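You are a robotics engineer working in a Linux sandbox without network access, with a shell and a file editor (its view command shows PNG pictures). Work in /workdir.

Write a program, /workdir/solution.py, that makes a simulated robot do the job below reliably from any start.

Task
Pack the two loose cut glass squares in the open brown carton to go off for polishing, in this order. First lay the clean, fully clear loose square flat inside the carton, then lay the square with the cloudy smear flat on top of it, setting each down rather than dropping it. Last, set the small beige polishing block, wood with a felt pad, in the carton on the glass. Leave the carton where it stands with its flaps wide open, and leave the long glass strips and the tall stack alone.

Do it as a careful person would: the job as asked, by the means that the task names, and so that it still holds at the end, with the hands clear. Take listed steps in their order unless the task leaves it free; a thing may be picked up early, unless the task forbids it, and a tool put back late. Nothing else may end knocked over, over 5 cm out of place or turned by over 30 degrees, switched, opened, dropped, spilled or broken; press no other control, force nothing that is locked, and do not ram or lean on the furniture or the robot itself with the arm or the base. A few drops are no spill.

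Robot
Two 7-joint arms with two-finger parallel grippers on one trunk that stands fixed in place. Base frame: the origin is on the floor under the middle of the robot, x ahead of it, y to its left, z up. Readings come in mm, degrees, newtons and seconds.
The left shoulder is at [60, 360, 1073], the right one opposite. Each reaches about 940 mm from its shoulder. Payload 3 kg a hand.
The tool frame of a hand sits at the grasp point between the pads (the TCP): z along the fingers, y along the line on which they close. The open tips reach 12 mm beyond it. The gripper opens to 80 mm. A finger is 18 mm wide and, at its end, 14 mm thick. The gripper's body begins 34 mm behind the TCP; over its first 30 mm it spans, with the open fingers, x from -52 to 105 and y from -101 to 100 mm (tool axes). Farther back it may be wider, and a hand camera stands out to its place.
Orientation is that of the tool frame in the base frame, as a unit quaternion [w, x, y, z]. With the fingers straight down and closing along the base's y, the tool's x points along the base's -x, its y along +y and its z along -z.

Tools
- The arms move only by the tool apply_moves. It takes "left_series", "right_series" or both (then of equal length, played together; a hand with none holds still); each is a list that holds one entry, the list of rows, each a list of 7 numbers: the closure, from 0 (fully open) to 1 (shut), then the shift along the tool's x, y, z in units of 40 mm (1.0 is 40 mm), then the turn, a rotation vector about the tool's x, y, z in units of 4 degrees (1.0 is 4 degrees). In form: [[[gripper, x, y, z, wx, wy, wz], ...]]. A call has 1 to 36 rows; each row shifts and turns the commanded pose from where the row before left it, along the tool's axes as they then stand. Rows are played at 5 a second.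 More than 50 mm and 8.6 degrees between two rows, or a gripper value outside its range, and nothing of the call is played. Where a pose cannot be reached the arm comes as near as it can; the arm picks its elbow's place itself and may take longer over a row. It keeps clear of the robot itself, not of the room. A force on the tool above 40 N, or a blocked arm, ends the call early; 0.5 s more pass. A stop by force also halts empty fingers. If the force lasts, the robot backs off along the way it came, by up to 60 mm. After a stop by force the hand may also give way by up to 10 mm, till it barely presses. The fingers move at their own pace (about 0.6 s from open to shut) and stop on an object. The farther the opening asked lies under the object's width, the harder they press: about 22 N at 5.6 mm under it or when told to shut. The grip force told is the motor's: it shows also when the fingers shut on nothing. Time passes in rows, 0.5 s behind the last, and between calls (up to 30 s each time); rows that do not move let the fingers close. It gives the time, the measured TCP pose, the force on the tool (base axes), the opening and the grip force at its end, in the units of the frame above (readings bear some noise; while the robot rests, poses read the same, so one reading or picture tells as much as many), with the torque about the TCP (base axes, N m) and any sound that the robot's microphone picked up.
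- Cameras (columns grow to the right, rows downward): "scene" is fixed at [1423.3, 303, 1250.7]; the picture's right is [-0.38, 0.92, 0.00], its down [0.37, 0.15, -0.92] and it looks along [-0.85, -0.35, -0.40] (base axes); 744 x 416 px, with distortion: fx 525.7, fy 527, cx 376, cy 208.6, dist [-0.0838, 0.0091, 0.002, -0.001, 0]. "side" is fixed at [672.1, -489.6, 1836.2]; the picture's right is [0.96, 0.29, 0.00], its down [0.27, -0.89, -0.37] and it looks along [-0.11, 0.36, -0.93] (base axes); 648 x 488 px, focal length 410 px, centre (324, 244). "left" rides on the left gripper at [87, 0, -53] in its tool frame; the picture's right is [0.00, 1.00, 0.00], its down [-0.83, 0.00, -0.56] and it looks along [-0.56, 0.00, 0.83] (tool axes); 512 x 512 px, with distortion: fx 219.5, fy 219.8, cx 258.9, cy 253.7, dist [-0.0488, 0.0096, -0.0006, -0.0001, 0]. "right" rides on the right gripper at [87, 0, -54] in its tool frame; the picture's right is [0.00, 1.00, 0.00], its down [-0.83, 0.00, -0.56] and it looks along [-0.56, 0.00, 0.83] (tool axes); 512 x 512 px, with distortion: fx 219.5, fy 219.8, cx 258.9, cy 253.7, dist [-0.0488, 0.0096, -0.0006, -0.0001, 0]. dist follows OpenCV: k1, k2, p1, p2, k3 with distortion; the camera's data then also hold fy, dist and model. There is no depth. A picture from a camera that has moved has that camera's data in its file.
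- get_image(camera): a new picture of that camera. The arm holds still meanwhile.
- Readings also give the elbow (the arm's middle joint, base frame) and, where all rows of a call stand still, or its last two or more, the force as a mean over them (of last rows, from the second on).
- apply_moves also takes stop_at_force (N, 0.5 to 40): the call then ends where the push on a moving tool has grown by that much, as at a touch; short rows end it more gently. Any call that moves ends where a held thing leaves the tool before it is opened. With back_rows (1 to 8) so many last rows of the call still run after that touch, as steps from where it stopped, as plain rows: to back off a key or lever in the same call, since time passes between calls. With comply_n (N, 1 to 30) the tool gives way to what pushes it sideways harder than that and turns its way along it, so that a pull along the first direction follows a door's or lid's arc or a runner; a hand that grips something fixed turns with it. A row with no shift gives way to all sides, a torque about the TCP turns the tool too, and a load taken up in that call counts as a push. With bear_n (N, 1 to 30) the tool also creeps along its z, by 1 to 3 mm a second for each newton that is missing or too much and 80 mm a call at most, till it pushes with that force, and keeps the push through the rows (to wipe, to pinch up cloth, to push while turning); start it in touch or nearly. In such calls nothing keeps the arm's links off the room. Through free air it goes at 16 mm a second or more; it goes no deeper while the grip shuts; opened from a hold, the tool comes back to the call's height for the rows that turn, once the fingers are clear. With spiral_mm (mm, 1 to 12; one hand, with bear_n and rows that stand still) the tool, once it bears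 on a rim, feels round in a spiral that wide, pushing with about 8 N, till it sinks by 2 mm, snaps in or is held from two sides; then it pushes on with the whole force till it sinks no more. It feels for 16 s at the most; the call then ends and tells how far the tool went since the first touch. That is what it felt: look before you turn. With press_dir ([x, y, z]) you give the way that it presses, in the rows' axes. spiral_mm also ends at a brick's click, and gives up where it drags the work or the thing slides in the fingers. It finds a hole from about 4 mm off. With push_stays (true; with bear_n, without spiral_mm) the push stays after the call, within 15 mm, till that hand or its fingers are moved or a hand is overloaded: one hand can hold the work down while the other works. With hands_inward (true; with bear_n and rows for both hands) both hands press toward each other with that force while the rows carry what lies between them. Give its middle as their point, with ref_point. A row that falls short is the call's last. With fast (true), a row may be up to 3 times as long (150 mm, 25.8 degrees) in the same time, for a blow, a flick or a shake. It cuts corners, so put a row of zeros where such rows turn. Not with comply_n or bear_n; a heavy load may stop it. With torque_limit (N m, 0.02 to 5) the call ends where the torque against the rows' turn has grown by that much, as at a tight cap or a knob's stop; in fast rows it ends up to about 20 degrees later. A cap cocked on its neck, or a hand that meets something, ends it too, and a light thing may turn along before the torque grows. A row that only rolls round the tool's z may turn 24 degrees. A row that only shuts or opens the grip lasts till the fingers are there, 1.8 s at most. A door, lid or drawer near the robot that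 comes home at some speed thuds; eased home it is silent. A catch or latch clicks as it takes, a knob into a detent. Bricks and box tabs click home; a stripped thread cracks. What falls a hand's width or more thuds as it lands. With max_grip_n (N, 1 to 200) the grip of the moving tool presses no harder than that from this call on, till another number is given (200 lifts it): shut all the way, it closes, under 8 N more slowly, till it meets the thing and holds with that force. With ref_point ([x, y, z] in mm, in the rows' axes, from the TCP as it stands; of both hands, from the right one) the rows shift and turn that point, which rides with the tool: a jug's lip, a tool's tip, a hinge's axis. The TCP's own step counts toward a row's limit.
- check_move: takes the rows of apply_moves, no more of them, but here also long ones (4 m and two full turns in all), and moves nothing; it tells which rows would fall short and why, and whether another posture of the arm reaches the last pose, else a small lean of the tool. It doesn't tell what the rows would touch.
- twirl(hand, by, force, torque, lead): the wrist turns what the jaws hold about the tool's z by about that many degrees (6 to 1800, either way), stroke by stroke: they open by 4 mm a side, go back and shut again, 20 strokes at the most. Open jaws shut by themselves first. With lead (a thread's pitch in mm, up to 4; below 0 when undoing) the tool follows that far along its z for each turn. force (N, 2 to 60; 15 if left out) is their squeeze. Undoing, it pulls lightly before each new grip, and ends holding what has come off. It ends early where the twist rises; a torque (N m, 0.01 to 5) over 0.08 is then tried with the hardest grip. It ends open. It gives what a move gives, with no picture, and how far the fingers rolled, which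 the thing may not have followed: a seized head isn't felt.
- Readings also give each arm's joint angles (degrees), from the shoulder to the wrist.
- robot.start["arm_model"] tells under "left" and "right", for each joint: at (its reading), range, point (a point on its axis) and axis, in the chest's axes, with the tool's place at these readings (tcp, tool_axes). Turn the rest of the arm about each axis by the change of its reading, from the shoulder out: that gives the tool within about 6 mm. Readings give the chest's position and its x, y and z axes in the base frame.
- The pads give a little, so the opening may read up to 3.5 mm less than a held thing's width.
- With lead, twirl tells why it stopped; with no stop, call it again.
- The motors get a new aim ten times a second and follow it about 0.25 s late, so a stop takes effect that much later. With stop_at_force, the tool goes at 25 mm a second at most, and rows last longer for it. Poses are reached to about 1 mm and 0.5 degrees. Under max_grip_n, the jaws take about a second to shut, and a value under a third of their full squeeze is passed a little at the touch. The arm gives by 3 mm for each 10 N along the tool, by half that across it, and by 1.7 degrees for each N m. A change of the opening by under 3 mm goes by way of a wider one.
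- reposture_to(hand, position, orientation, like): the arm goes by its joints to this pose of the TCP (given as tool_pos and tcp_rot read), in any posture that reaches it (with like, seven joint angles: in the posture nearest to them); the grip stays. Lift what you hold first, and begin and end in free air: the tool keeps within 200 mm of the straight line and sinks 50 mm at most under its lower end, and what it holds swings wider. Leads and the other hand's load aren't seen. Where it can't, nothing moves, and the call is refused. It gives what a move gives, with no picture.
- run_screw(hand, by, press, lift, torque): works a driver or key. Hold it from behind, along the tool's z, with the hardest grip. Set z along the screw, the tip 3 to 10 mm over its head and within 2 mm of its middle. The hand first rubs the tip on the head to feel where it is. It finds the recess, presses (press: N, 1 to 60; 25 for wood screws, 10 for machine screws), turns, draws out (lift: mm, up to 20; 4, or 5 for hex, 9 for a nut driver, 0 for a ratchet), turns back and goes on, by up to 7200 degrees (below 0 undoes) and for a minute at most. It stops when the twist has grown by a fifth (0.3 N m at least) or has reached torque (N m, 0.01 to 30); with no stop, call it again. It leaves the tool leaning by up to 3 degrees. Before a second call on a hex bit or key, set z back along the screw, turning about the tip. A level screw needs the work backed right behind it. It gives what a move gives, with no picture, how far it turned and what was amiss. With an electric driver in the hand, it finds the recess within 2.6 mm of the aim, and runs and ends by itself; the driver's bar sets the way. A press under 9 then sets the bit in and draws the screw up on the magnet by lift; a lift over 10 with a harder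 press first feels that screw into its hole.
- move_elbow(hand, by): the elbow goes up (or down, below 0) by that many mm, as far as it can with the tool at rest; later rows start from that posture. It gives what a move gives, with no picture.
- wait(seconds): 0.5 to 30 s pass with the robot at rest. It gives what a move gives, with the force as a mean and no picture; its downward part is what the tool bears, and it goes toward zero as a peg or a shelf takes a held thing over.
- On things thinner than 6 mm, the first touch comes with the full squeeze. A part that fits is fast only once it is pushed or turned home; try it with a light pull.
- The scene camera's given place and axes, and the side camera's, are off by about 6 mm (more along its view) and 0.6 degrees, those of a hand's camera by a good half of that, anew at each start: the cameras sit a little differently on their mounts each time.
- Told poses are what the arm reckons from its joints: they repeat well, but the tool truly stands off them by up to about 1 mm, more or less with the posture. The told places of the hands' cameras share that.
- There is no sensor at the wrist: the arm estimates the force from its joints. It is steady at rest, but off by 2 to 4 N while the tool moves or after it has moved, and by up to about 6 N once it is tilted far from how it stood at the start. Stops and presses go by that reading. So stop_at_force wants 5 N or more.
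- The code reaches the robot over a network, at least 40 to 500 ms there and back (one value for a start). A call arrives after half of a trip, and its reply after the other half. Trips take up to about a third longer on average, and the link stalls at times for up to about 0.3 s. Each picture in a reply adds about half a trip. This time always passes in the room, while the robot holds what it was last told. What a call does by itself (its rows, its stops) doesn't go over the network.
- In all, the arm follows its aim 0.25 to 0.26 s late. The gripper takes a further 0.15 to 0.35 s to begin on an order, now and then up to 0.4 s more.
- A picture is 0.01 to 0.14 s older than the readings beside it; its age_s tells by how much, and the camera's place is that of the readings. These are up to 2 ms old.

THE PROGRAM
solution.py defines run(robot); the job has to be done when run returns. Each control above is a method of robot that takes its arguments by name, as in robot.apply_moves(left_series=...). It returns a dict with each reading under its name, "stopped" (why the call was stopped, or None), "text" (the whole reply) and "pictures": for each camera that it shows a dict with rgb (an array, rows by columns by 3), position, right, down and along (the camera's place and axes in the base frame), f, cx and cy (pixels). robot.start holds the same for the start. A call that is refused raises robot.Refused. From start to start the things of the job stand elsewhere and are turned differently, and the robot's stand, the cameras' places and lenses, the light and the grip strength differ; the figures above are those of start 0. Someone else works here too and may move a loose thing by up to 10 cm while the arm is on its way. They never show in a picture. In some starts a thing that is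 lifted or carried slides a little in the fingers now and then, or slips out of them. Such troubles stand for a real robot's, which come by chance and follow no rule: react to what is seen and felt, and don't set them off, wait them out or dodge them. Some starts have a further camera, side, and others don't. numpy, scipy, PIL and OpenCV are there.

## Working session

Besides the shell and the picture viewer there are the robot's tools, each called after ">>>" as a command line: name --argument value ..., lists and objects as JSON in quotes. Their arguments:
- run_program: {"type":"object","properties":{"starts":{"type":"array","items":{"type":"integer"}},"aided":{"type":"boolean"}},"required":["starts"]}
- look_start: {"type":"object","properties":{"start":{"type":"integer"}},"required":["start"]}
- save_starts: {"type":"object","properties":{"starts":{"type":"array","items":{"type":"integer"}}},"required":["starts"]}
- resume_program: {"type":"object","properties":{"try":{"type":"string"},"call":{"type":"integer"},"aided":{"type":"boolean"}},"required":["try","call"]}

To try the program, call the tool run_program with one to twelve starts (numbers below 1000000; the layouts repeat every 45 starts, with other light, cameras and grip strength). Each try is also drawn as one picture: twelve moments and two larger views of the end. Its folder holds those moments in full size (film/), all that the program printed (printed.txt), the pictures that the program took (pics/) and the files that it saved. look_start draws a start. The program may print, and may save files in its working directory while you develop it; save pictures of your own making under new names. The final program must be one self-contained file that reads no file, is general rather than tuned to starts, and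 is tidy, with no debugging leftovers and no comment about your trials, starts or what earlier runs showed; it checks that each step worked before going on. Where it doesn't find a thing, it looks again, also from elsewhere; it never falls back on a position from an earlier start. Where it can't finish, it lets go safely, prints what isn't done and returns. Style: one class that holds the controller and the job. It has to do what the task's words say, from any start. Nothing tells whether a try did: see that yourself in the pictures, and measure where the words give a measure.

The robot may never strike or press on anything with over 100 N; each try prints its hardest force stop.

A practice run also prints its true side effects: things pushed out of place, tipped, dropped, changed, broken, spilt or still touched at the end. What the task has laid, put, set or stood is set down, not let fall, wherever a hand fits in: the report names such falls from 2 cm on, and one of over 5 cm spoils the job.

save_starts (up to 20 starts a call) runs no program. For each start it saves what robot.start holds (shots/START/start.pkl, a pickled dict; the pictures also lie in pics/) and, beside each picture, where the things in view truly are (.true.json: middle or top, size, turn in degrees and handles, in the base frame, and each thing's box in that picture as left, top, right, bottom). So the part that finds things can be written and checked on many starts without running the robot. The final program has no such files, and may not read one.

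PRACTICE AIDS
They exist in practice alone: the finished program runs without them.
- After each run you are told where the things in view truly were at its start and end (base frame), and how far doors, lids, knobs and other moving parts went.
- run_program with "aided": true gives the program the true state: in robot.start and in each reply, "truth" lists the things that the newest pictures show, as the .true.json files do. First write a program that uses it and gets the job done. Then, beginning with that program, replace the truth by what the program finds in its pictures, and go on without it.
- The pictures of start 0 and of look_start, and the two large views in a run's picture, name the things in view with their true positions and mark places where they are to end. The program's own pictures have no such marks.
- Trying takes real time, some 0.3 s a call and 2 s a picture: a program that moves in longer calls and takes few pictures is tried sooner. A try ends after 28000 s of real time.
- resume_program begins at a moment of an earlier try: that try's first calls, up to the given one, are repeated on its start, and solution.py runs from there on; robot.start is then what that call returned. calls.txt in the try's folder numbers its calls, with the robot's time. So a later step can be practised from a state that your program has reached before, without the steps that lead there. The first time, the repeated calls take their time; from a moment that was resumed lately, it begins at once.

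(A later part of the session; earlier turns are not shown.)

>>> run_program --starts '[98,100,104,105,106,107,108,109,110,111,112,113]'

```text
start 98: the program ran to its end; ended at 289 s after 118 calls; force stops 0; side effects: none; picture: runs/033_start98/film.png
truly, at the start (base frame, mm): single glass square middle [581.0, -121.0, 802.0], turned 83.0 degrees; small carton top [664.0, 236.0, 804.0], turned 101.0 degrees; smeared glass square middle [573.0, -466.0, 802.0], turned 127.0 degrees; felt polishing block middle [779.0, 520.0, 815.0], turned -164.0 degrees; carton back flap middle [569.0, 218.0, 886.0], turned to 150.0 degrees (shut 0.0, open 150.0); carton front flap middle [759.0, 254.0, 886.0], turned to 150.0 degrees (shut 0.0, open 150.0); small carton middle [664.0, 236.0, 835.0], turned 101.0 degrees; first square of the left glass strip middle [756.0, -338.0, 802.0], turned -90.0 degrees; first square of the middle glass strip middle [756.0, -448.0, 802.0], turned -90.0 degrees; second square of the left glass strip middle [865.0, -338.0, 802.0], turned -90.0 degrees; second square of the single glass strip middle [611.0, 1.0, 802.0], turned -91.0 degrees; third square of the single glass strip middle [720.0, -1.0, 802.0], turned -91.0 degrees; first square of the single glass strip middle [502.0, 3.0, 802.0], turned -91.0 degrees; second square of the middle glass strip middle [865.0, -447.0, 802.0], turned -90.0 degrees; fourth square of the single glass strip middle [829.0, -2.0, 802.0], turned -91.0 degrees; first square of the right glass strip middle [757.0, -558.0, 802.0], turned -90.0 degrees
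truly, at the end (base frame, mm): single glass square middle [661.0, 252.0, 806.0], turned -169.0 degrees; small carton top [664.0, 237.0, 804.0], turned 101.0 degrees; smeared glass square middle [661.0, 251.0, 811.0], turned -79.0 degrees; felt polishing block middle [675.0, 245.0, 829.0], turned -169.0 degrees; carton back flap middle [570.0, 218.0, 886.0], turned to 150.0 degrees (shut 0.0, open 150.0); small carton middle [664.0, 237.0, 835.0], turned 101.0 degrees; carton front flap middle [759.0, 255.0, 886.0], turned to 150.0 degrees (shut 0.0, open 150.0); first square of the single glass strip middle [502.0, 3.0, 802.0], turned -91.0 degrees; second square of the single glass strip middle [611.0, 1.0, 802.0], turned -91.0 degrees; first square of the right glass strip middle [757.0, -558.0, 802.0], turned -90.0 degrees; first square of the middle glass strip middle [756.0, -448.0, 802.0], turned -90.0 degrees; third square of the single glass strip middle [720.0, -1.0, 802.0], turned -91.0 degrees; first square of the left glass strip middle [756.0, -338.0, 802.0], turned -90.0 degrees; first square of the short glass strip middle [774.0, -701.0, 802.0], turned -91.0 degrees
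truly, parts that move: carton back flap turns from 0 (shut) to 150 (open) degrees: 150 at the start, 150 to 150 on the way, 150 at the end; carton front flap turns from 0 (shut) to 150 (open) degrees: 150 at the start, 150 to 150 on the way, 150 at the end

start 100: the program ran to its end; ended at 278 s after 120 calls; force stops 0; side effects: none; picture: runs/033_start100/film.png
truly, at the start (base frame, mm): single glass square middle [557.0, -218.0, 802.0], turned -111.0 degrees; small carton top [608.0, 188.0, 804.0], turned -102.0 degrees; smeared glass square middle [624.0, -438.0, 802.0], turned 111.0 degrees; felt polishing block middle [701.0, 362.0, 815.0], turned -103.0 degrees; carton back flap middle [702.0, 169.0, 886.0], turned to 150.0 degrees (shut 0.0, open 150.0); carton front flap middle [514.0, 207.0, 886.0], turned to 150.0 degrees (shut 0.0, open 150.0); small carton middle [608.0, 188.0, 835.0], turned -102.0 degrees; second square of the single glass strip middle [611.0, -49.0, 802.0], turned -91.0 degrees; first square of the single glass strip middle [502.0, -47.0, 802.0], turned -91.0 degrees; third square of the single glass strip middle [720.0, -51.0, 802.0], turned -91.0 degrees; first square of the left glass strip middle [756.0, -388.0, 802.0], turned -90.0 degrees; fourth square of the single glass strip middle [829.0, -52.0, 802.0], turned -91.0 degrees; first square of the middle glass strip middle [756.0, -498.0, 802.0], turned -90.0 degrees
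truly, at the end (base frame, mm): single glass square middle [613.0, 205.0, 806.0], turned -12.0 degrees; small carton top [608.0, 189.0, 804.0], turned -102.0 degrees; smeared glass square middle [612.0, 205.0, 811.0], turned 168.0 degrees; felt polishing block middle [613.0, 197.0, 829.0], turned 170.0 degrees; carton front flap middle [514.0, 209.0, 886.0], turned to 150.0 degrees (shut 0.0, open 150.0); small carton middle [608.0, 189.0, 835.0], turned -102.0 degrees; carton back flap middle [703.0, 170.0, 886.0], turned to 150.0 degrees (shut 0.0, open 150.0); first square of the middle glass strip middle [756.0, -498.0, 802.0], turned -90.0 degrees; first square of the single glass strip middle [502.0, -47.0, 802.0], turned -91.0 degrees; first square of the right glass strip middle [757.0, -608.0, 802.0], turned -90.0 degrees; second square of the single glass strip middle [611.0, -49.0, 802.0], turned -91.0 degrees; first square of the left glass strip middle [756.0, -388.0, 802.0], turned -90.0 degrees; third square of the single glass strip middle [720.0, -51.0, 802.0], turned -91.0 degrees
truly, parts that move: carton back flap turns from 0 (shut) to 150 (open) degrees: 150 at the start, 150 to 150 on the way, 150 at the end; carton front flap turns from 0 (shut) to 150 (open) degrees: 150 at the start, 150 to 150 on the way, 150 at the end

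start 104: the program ran to its end; ended at 323 s after 136 calls; force stops 0; side effects: none; picture: runs/033_start104/film.png
truly, at the start (base frame, mm): single glass square middle [730.0, -138.0, 802.0], turned -86.0 degrees; small carton top [966.0, 296.0, 804.0], turned -18.0 degrees; smeared glass square middle [675.0, -409.0, 802.0], turned -149.0 degrees; felt polishing block middle [885.0, 452.0, 815.0], turned 59.0 degrees; first square of the single glass strip middle [553.0, 53.0, 802.0], turned -91.0 degrees; second square of the single glass strip middle [661.0, 51.0, 802.0], turned -91.0 degrees; third square of the single glass strip middle [770.0, 49.0, 802.0], turned -91.0 degrees; carton front flap middle [937.0, 204.0, 886.0], turned to 150.0 degrees (shut 0.0, open 150.0); first square of the left glass strip middle [806.0, -288.0, 802.0], turned -90.0 degrees
truly, at the end (base frame, mm): single glass square middle [983.0, 293.0, 806.0], turned -107.0 degrees; small carton top [967.0, 295.0, 804.0], turned -17.0 degrees; smeared glass square middle [982.0, 292.0, 811.0], turned 163.0 degrees; felt polishing block middle [962.0, 316.0, 829.0], turned -1.0 degrees; first square of the single glass strip middle [553.0, 53.0, 802.0], turned -91.0 degrees; second square of the single glass strip middle [661.0, 51.0, 802.0], turned -91.0 degrees; first square of the right glass strip middle [807.0, -508.0, 802.0], turned -90.0 degrees; third square of the single glass strip middle [770.0, 49.0, 802.0], turned -91.0 degrees; first square of the middle glass strip middle [806.0, -398.0, 802.0], turned -90.0 degrees
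truly, parts that move: carton front flap turns from 0 (shut) to 150 (open) degrees: 150 at the start, 150 to 150 on the way, 150 at the end; carton back flap turns from 0 (shut) to 150 (open) degrees: 150 at the start, 150 to 150 on the way, 150 at the end

start 105: the program ran to its end; ended at 343 s after 138 calls; force stops 0; side effects: none; picture: runs/033_start105/film.png
truly, at the start (base frame, mm): single glass square middle [636.0, -118.0, 802.0], turned -93.0 degrees; small carton top [670.0, 242.0, 804.0], turned -101.0 degrees; smeared glass square middle [573.0, -465.0, 802.0], turned 47.0 degrees; felt polishing block middle [668.0, 555.0, 815.0], turned -102.0 degrees; carton front flap middle [575.0, 259.0, 886.0], turned to 150.0 degrees (shut 0.0, open 150.0); first square of the single glass strip middle [552.0, 3.0, 802.0], turned -91.0 degrees; second square of the single glass strip middle [661.0, 1.0, 802.0], turned -91.0 degrees; small carton middle [670.0, 242.0, 835.0], turned -101.0 degrees; carton back flap middle [765.0, 224.0, 886.0], turned to 150.0 degrees (shut 0.0, open 150.0); third square of the single glass strip middle [770.0, -1.0, 802.0], turned -91.0 degrees; first square of the left glass strip middle [806.0, -338.0, 802.0], turned -90.0 degrees; first square of the middle glass strip middle [806.0, -448.0, 802.0], turned -90.0 degrees; fourth square of the single glass strip middle [879.0, -2.0, 802.0], turned -91.0 degrees
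truly, at the end (base frame, mm): single glass square middle [676.0, 258.0, 806.0], turned -11.0 degrees; small carton top [670.0, 243.0, 804.0], turned -101.0 degrees; smeared glass square middle [675.0, 258.0, 811.0], turned 169.0 degrees; felt polishing block middle [677.0, 247.0, 829.0], turned 169.0 degrees; carton front flap middle [576.0, 261.0, 886.0], turned to 150.0 degrees (shut 0.0, open 150.0); small carton middle [670.0, 243.0, 835.0], turned -101.0 degrees; carton back flap middle [765.0, 226.0, 886.0], turned to 150.0 degrees (shut 0.0, open 150.0); first square of the single glass strip middle [552.0, 3.0, 802.0], turned -91.0 degrees; second square of the single glass strip middle [661.0, 1.0, 802.0], turned -91.0 degrees; first square of the right glass strip middle [807.0, -558.0, 802.0], turned -90.0 degrees; first square of the middle glass strip middle [806.0, -448.0, 802.0], turned -90.0 degrees; third square of the single glass strip middle [770.0, -1.0, 802.0], turned -91.0 degrees
truly, parts that move: carton front flap turns from 0 (shut) to 150 (open) degrees: 150 at the start, 150 to 150 on the way, 150 at the end; carton back flap turns from 0 (shut) to 150 (open) degrees: 150 at the start, 150 to 150 on the way, 150 at the end
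A step failed: the left arm was stopped in row 11 (left hand): the held thing left the tool; the commanded pose is now the measured one.
A step failed: the left arm was stopped in row 7 (left hand): the held thing left the tool; the commanded pose is now the measured one.

start 106: the program ran to its end; ended at 303 s after 137 calls; force stops 0; side effects: none; picture: runs/033_start106/film.png
truly, at the start (base frame, mm): single glass square middle [693.0, -156.0, 802.0], turned 98.0 degrees; small carton top [817.0, 305.0, 804.0], turned -10.0 degrees; smeared glass square middle [519.0, -445.0, 802.0], turned -135.0 degrees; felt polishing block middle [615.0, 498.0, 815.0], turned 45.0 degrees; first square of the single glass strip middle [502.0, 3.0, 802.0], turned -91.0 degrees; second square of the single glass strip middle [611.0, 1.0, 802.0], turned -91.0 degrees; third square of the single glass strip middle [720.0, -1.0, 802.0], turned -91.0 degrees; first square of the left glass strip middle [756.0, -338.0, 802.0], turned -90.0 degrees; carton front flap middle [801.0, 210.0, 886.0], turned to 150.0 degrees (shut 0.0, open 150.0); fourth square of the single glass strip middle [829.0, -2.0, 802.0], turned -91.0 degrees; carton back flap middle [833.0, 400.0, 886.0], turned to 150.0 degrees (shut 0.0, open 150.0)
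truly, at the end (base frame, mm): single glass square middle [834.0, 303.0, 806.0], turned 81.0 degrees; small carton top [818.0, 305.0, 804.0], turned -10.0 degrees; smeared glass square middle [833.0, 301.0, 811.0], turned -99.0 degrees; felt polishing block middle [824.0, 304.0, 829.0], turned -99.0 degrees; first square of the single glass strip middle [502.0, 3.0, 802.0], turned -91.0 degrees; carton front flap middle [802.0, 210.0, 886.0], turned to 150.0 degrees (shut 0.0, open 150.0); second square of the single glass strip middle [611.0, 1.0, 802.0], turned -91.0 degrees; first square of the right glass strip middle [757.0, -558.0, 802.0], turned -90.0 degrees; first square of the middle glass strip middle [756.0, -448.0, 802.0], turned -90.0 degrees; third square of the single glass strip middle [720.0, -1.0, 802.0], turned -91.0 degrees; first square of the left glass strip middle [756.0, -338.0, 802.0], turned -90.0 degrees; small carton middle [818.0, 305.0, 835.0], turned -10.0 degrees; carton back flap middle [834.0, 400.0, 886.0], turned to 150.0 degrees (shut 0.0, open 150.0); first square of the short glass strip middle [774.0, -701.0, 802.0], turned -91.0 degrees
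truly, parts that move: carton front flap turns from 0 (shut) to 150 (open) degrees: 150 at the start, 150 to 150 on the way, 150 at the end; carton back flap turns from 0 (shut) to 150 (open) degrees: 150 at the start, 150 to 150 on the way, 150 at the end

start 107: the program ran to its end; ended at 298 s after 121 calls; force stops 0; side effects: none; picture: runs/033_start107/film.png
truly, at the start (base frame, mm): single glass square middle [727.0, -202.0, 802.0], turned 106.0 degrees; small carton top [855.0, 411.0, 804.0], turned -136.0 degrees; smeared glass square middle [643.0, -514.0, 802.0], turned -23.0 degrees; felt polishing block middle [628.0, 267.0, 815.0], turned 52.0 degrees; first square of the single glass strip middle [552.0, 3.0, 802.0], turned -91.0 degrees; second square of the single glass strip middle [661.0, 1.0, 802.0], turned -91.0 degrees; carton front flap middle [788.0, 480.0, 886.0], turned to 150.0 degrees (shut 0.0, open 150.0); third square of the single glass strip middle [770.0, -1.0, 802.0], turned -91.0 degrees; small carton middle [855.0, 411.0, 835.0], turned -136.0 degrees; carton back flap middle [922.0, 342.0, 886.0], turned to 150.0 degrees (shut 0.0, open 150.0); first square of the left glass strip middle [806.0, -338.0, 802.0], turned -90.0 degrees
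truly, at the end (base frame, mm): single glass square middle [869.0, 420.0, 806.0], turned 134.0 degrees; small carton top [855.0, 412.0, 804.0], turned -136.0 degrees; smeared glass square middle [868.0, 422.0, 811.0], turned 44.0 degrees; felt polishing block middle [855.0, 417.0, 829.0], turned 134.0 degrees; first square of the single glass strip middle [552.0, 3.0, 802.0], turned -91.0 degrees; second square of the single glass strip middle [661.0, 1.0, 802.0], turned -91.0 degrees; first square of the right glass strip middle [807.0, -558.0, 802.0], turned -90.0 degrees; first square of the middle glass strip middle [806.0, -448.0, 802.0], turned -90.0 degrees; carton front flap middle [789.0, 481.0, 886.0], turned to 150.0 degrees (shut 0.0, open 150.0); third square of the single glass strip middle [770.0, -1.0, 802.0], turned -91.0 degrees
truly, parts that move: carton front flap turns from 0 (shut) to 150 (open) degrees: 150 at the start, 150 to 150 on the way, 150 at the end; carton back flap turns from 0 (shut) to 150 (open) degrees: 150 at the start, 150 to 150 on the way, 150 at the end

start 108: the program ran to its end; ended at 281 s after 127 calls; force stops 0; side effects: none; picture: runs/033_start108/film.png
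truly, at the start (base frame, mm): single glass square middle [669.0, -101.0, 802.0], turned 73.0 degrees; small carton top [717.0, 269.0, 804.0], turned -98.0 degrees; smeared glass square middle [638.0, -283.0, 802.0], turned 136.0 degrees; felt polishing block middle [775.0, 504.0, 815.0], turned -76.0 degrees; carton front flap middle [622.0, 282.0, 886.0], turned to 150.0 degrees (shut 0.0, open 150.0); small carton middle [717.0, 269.0, 835.0], turned -98.0 degrees; first square of the single glass strip middle [553.0, 53.0, 802.0], turned -91.0 degrees; carton back flap middle [812.0, 256.0, 886.0], turned to 150.0 degrees (shut 0.0, open 150.0); second square of the single glass strip middle [661.0, 51.0, 802.0], turned -91.0 degrees; first square of the left glass strip middle [806.0, -288.0, 802.0], turned -90.0 degrees; third square of the single glass strip middle [770.0, 49.0, 802.0], turned -91.0 degrees; fourth square of the single glass strip middle [879.0, 48.0, 802.0], turned -91.0 degrees; second square of the left glass strip middle [915.0, -288.0, 802.0], turned -90.0 degrees; first square of the middle glass strip middle [806.0, -398.0, 802.0], turned -90.0 degrees
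truly, at the end (base frame, mm): single glass square middle [721.0, 285.0, 806.0], turned 172.0 degrees; small carton top [717.0, 270.0, 804.0], turned -98.0 degrees; smeared glass square middle [720.0, 286.0, 811.0], turned -98.0 degrees; felt polishing block middle [724.0, 274.0, 829.0], turned -7.0 degrees; carton front flap middle [622.0, 283.0, 886.0], turned to 150.0 degrees (shut 0.0, open 150.0); first square of the single glass strip middle [553.0, 53.0, 802.0], turned -91.0 degrees; small carton middle [717.0, 270.0, 835.0], turned -98.0 degrees; second square of the single glass strip middle [661.0, 51.0, 802.0], turned -91.0 degrees; carton back flap middle [813.0, 257.0, 886.0], turned to 150.0 degrees (shut 0.0, open 150.0); first square of the right glass strip middle [807.0, -508.0, 802.0], turned -90.0 degrees; third square of the single glass strip middle [770.0, 49.0, 802.0], turned -91.0 degrees; first square of the middle glass strip middle [806.0, -398.0, 802.0], turned -90.0 degrees
truly, parts that move: carton front flap turns from 0 (shut) to 150 (open) degrees: 150 at the start, 150 to 150 on the way, 150 at the end; carton back flap turns from 0 (shut) to 150 (open) degrees: 150 at the start, 150 to 150 on the way, 150 at the end

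start 109: the program ran to its end; ended at 354 s after 136 calls; force stops 0; side effects: none; picture: runs/033_start109/film.png
truly, at the start (base frame, mm): single glass square middle [547.0, -351.0, 802.0], turned 176.0 degrees; small carton top [812.0, 297.0, 804.0], turned -176.0 degrees; smeared glass square middle [523.0, -535.0, 802.0], turned 47.0 degrees; felt polishing block middle [691.0, 448.0, 815.0], turned 120.0 degrees; first square of the left glass strip middle [756.0, -388.0, 802.0], turned -90.0 degrees; second square of the single glass strip middle [611.0, -49.0, 802.0], turned -91.0 degrees; first square of the single glass strip middle [502.0, -47.0, 802.0], turned -91.0 degrees; third square of the single glass strip middle [720.0, -51.0, 802.0], turned -91.0 degrees; first square of the middle glass strip middle [756.0, -498.0, 802.0], turned -90.0 degrees; second square of the left glass strip middle [865.0, -388.0, 802.0], turned -90.0 degrees; carton back flap middle [819.0, 201.0, 886.0], turned to 150.0 degrees (shut 0.0, open 150.0); fourth square of the single glass strip middle [829.0, -52.0, 802.0], turned -91.0 degrees; carton front flap middle [805.0, 393.0, 886.0], turned to 150.0 degrees (shut 0.0, open 150.0); second square of the middle glass strip middle [865.0, -497.0, 802.0], turned -90.0 degrees; small carton middle [812.0, 297.0, 835.0], turned -176.0 degrees; first square of the right glass strip middle [757.0, -608.0, 802.0], turned -90.0 degrees
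truly, at the end (base frame, mm): single glass square middle [829.0, 298.0, 806.0], turned -176.0 degrees; small carton top [813.0, 297.0, 804.0], turned -176.0 degrees; smeared glass square middle [828.0, 297.0, 811.0], turned 94.0 degrees; felt polishing block middle [813.0, 295.0, 829.0], turned 94.0 degrees; carton back flap middle [820.0, 201.0, 886.0], turned to 150.0 degrees (shut 0.0, open 150.0); first square of the single glass strip middle [502.0, -47.0, 802.0], turned -91.0 degrees; first square of the middle glass strip middle [756.0, -498.0, 802.0], turned -90.0 degrees; first square of the right glass strip middle [757.0, -608.0, 802.0], turned -90.0 degrees; second square of the single glass strip middle [611.0, -49.0, 802.0], turned -91.0 degrees; first square of the left glass strip middle [756.0, -388.0, 802.0], turned -90.0 degrees; carton front flap middle [807.0, 393.0, 886.0], turned to 150.0 degrees (shut 0.0, open 150.0); small carton middle [813.0, 297.0, 835.0], turned -176.0 degrees; third square of the single glass strip middle [720.0, -51.0, 802.0], turned -91.0 degrees
truly, parts that move: carton back flap turns from 0 (shut) to 150 (open) degrees: 150 at the start, 150 to 150 on the way, 150 at the end; carton front flap turns from 0 (shut) to 150 (open) degrees: 150 at the start, 150 to 150 on the way, 150 at the end

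start 110: the program ran to its end; ended at 395 s after 140 calls; force stops 0; side effects: none; picture: runs/033_start110/film.png
truly, at the start (base frame, mm): single glass square middle [687.0, -214.0, 802.0], turned 151.0 degrees; small carton top [897.0, 243.0, 804.0], turned -141.0 degrees; smeared glass square middle [735.0, -477.0, 802.0], turned 85.0 degrees; felt polishing block middle [964.0, 420.0, 815.0], turned -17.0 degrees; first square of the single glass strip middle [602.0, 3.0, 802.0], turned -91.0 degrees; second square of the single glass strip middle [711.0, 1.0, 802.0], turned -91.0 degrees; carton front flap middle [836.0, 317.0, 886.0], turned to 150.0 degrees (shut 0.0, open 150.0); third square of the single glass strip middle [820.0, -1.0, 802.0], turned -91.0 degrees
truly, at the end (base frame, mm): single glass square middle [909.0, 254.0, 806.0], turned -141.0 degrees; small carton top [898.0, 243.0, 804.0], turned -141.0 degrees; smeared glass square middle [910.0, 252.0, 811.0], turned 129.0 degrees; felt polishing block middle [898.0, 238.0, 829.0], turned -33.0 degrees; first square of the single glass strip middle [602.0, 3.0, 802.0], turned -91.0 degrees; carton front flap middle [837.0, 318.0, 886.0], turned to 150.0 degrees (shut 0.0, open 150.0); second square of the single glass strip middle [711.0, 1.0, 802.0], turned -91.0 degrees
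truly, parts that move: carton front flap turns from 0 (shut) to 150 (open) degrees: 150 at the start, 150 to 150 on the way, 150 at the end; carton back flap turns from 0 (shut) to 150 (open) degrees: 150 at the start, 150 to 150 on the way, 150 at the end

start 111: the program ran to its end; ended at 301 s after 136 calls; force stops 0; side effects: none; picture: runs/033_start111/film.png
truly, at the start (base frame, mm): single glass square middle [605.0, -219.0, 802.0], turned 35.0 degrees; small carton top [929.0, 244.0, 804.0], turned -133.0 degrees; smeared glass square middle [676.0, -448.0, 802.0], turned -57.0 degrees; felt polishing block middle [708.0, 344.0, 815.0], turned -86.0 degrees; carton front flap middle [858.0, 309.0, 886.0], turned to 150.0 degrees (shut 0.0, open 150.0); first square of the single glass strip middle [552.0, 3.0, 802.0], turned -91.0 degrees; second square of the single glass strip middle [661.0, 1.0, 802.0], turned -91.0 degrees; third square of the single glass strip middle [770.0, -1.0, 802.0], turned -91.0 degrees
truly, at the end (base frame, mm): single glass square middle [939.0, 257.0, 806.0], turned 47.0 degrees; small carton top [930.0, 245.0, 804.0], turned -133.0 degrees; smeared glass square middle [940.0, 255.0, 811.0], turned -43.0 degrees; felt polishing block middle [919.0, 236.0, 829.0], turned 160.0 degrees; first square of the single glass strip middle [552.0, 3.0, 802.0], turned -91.0 degrees; second square of the single glass strip middle [661.0, 1.0, 802.0], turned -91.0 degrees; first square of the right glass strip middle [807.0, -558.0, 802.0], turned -90.0 degrees; carton front flap middle [859.0, 311.0, 886.0], turned to 150.0 degrees (shut 0.0, open 150.0); first square of the middle glass strip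 middle [806.0, -448.0, 802.0], turned -90.0 degrees; third square of the single glass strip middle [770.0, -1.0, 802.0], turned -91.0 degrees
truly, parts that move: carton front flap turns from 0 (shut) to 150 (open) degrees: 150 at the start, 150 to 150 on the way, 150 at the end; carton back flap turns from 0 (shut) to 150 (open) degrees: 150 at the start, 150 to 150 on the way, 150 at the end

start 112: the program ran to its end; ended at 353 s after 139 calls; force stops 0; side effects: none; picture: runs/033_start112/film.png
truly, at the start (base frame, mm): single glass square middle [800.0, -144.0, 802.0], turned -29.0 degrees; small carton top [674.0, 172.0, 804.0], turned 28.0 degrees; smeared glass square middle [617.0, -409.0, 802.0], turned -28.0 degrees; felt polishing block middle [757.0, 332.0, 815.0], turned 0.0 degrees; carton back flap middle [628.0, 257.0, 886.0], turned to 150.0 degrees (shut 0.0, open 150.0); carton front flap middle [720.0, 87.0, 886.0], turned to 150.0 degrees (shut 0.0, open 150.0); small carton middle [674.0, 172.0, 835.0], turned 28.0 degrees; first square of the single glass strip middle [602.0, 3.0, 802.0], turned -91.0 degrees; second square of the single glass strip middle [711.0, 1.0, 802.0], turned -91.0 degrees; third square of the single glass strip middle [820.0, -1.0, 802.0], turned -91.0 degrees; first square of the left glass strip middle [856.0, -338.0, 802.0], turned -90.0 degrees
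truly, at the end (base frame, mm): single glass square middle [689.0, 179.0, 806.0], turned 28.0 degrees; small carton top [675.0, 173.0, 804.0], turned 28.0 degrees; smeared glass square middle [690.0, 180.0, 811.0], turned 28.0 degrees; felt polishing block middle [684.0, 166.0, 829.0], turned 118.0 degrees; carton back flap middle [630.0, 258.0, 886.0], turned to 150.0 degrees (shut 0.0, open 150.0); small carton middle [675.0, 173.0, 835.0], turned 28.0 degrees; carton front flap middle [720.0, 88.0, 886.0], turned to 150.0 degrees (shut 0.0, open 150.0); first square of the single glass strip middle [602.0, 3.0, 802.0], turned -91.0 degrees; second square of the single glass strip middle [711.0, 1.0, 802.0], turned -91.0 degrees
truly, parts that move: carton back flap turns from 0 (shut) to 150 (open) degrees: 150 at the start, 150 to 150 on the way, 150 at the end; carton front flap turns from 0 (shut) to 150 (open) degrees: 150 at the start, 150 to 150 on the way, 150 at the end
A step failed: the left arm was stopped in row 12 (left hand): the held thing left the tool; the commanded pose is now the measured one.

start 113: the program ran to its end; ended at 301 s after 127 calls; force stops 0; side effects: none; picture: runs/033_start113/film.png
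truly, at the start (base frame, mm): single glass square middle [611.0, -194.0, 802.0], turned 144.0 degrees; small carton top [897.0, 127.0, 804.0], turned -6.0 degrees; smeared glass square middle [653.0, -417.0, 802.0], turned -48.0 degrees; felt polishing block middle [867.0, 435.0, 815.0], turned -29.0 degrees; first square of the single glass strip middle [602.0, -47.0, 802.0], turned -91.0 degrees; first square of the left glass strip middle [856.0, -388.0, 802.0], turned -90.0 degrees; second square of the single glass strip middle [711.0, -49.0, 802.0], turned -91.0 degrees; carton back flap middle [907.0, 223.0, 886.0], turned to 150.0 degrees (shut 0.0, open 150.0); first square of the middle glass strip middle [856.0, -498.0, 802.0], turned -90.0 degrees
truly, at the end (base frame, mm): single glass square middle [913.0, 123.0, 806.0], turned 174.0 degrees; small carton top [898.0, 127.0, 804.0], turned -6.0 degrees; smeared glass square middle [913.0, 123.0, 811.0], turned -6.0 degrees; felt polishing block middle [903.0, 125.0, 829.0], turned -47.0 degrees; first square of the single glass strip middle [602.0, -47.0, 802.0], turned -91.0 degrees; second square of the single glass strip middle [711.0, -49.0, 802.0], turned -91.0 degrees
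truly, parts that move: carton back flap turns from 0 (shut) to 150 (open) degrees: 150 at the start, 150 to 150 on the way, 150 at the end; carton front flap turns from 0 (shut) to 150 (open) degrees: 150 at the start, 150 to 150 on the way, 150 at the end
```

```bash
cd /workdir && for r in 033_start105 033_start112; do echo == $r; ls runs/$r/pics | grep png | tail -n 14 | tr '\n' ' '; echo; done
python3 - <<'EOF'
import glob,cv2,numpy as np
rows=[]
for r in ('033_start105','033_start112'):
    fs=sorted(glob.glob(f'/workdir/runs/{r}/pics/*left.png'))[-10:]
    ims=[cv2.putText(cv2.resize(cv2.imread(f),(300,300)),f.split('/')[-1][:3],(5,20),0,0.7,(0,255,255),2) for f in fs]
    rows+= [np.hstack(ims[:5]),np.hstack(ims[5:])]
cv2.imwrite('/workdir/v/a.png',np.vstack(rows))
EOF
```

```text
== 033_start105
105_left.png 109_left.png 121_left.png 124_left.png 128_left.png 135_left.png 137_left.png 140_left.png 144_left.png 150_left.png 153_left.png 155_left.png 159_left.png 170_left.png 
== 033_start112
103_right.png 112_left.png 115_left.png 118_left.png 130_left.png 133_left.png 137_left.png 140_left.png 144_left.png 151_left.png 153_left.png 155_left.png 159_left.png 170_left.png 
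```

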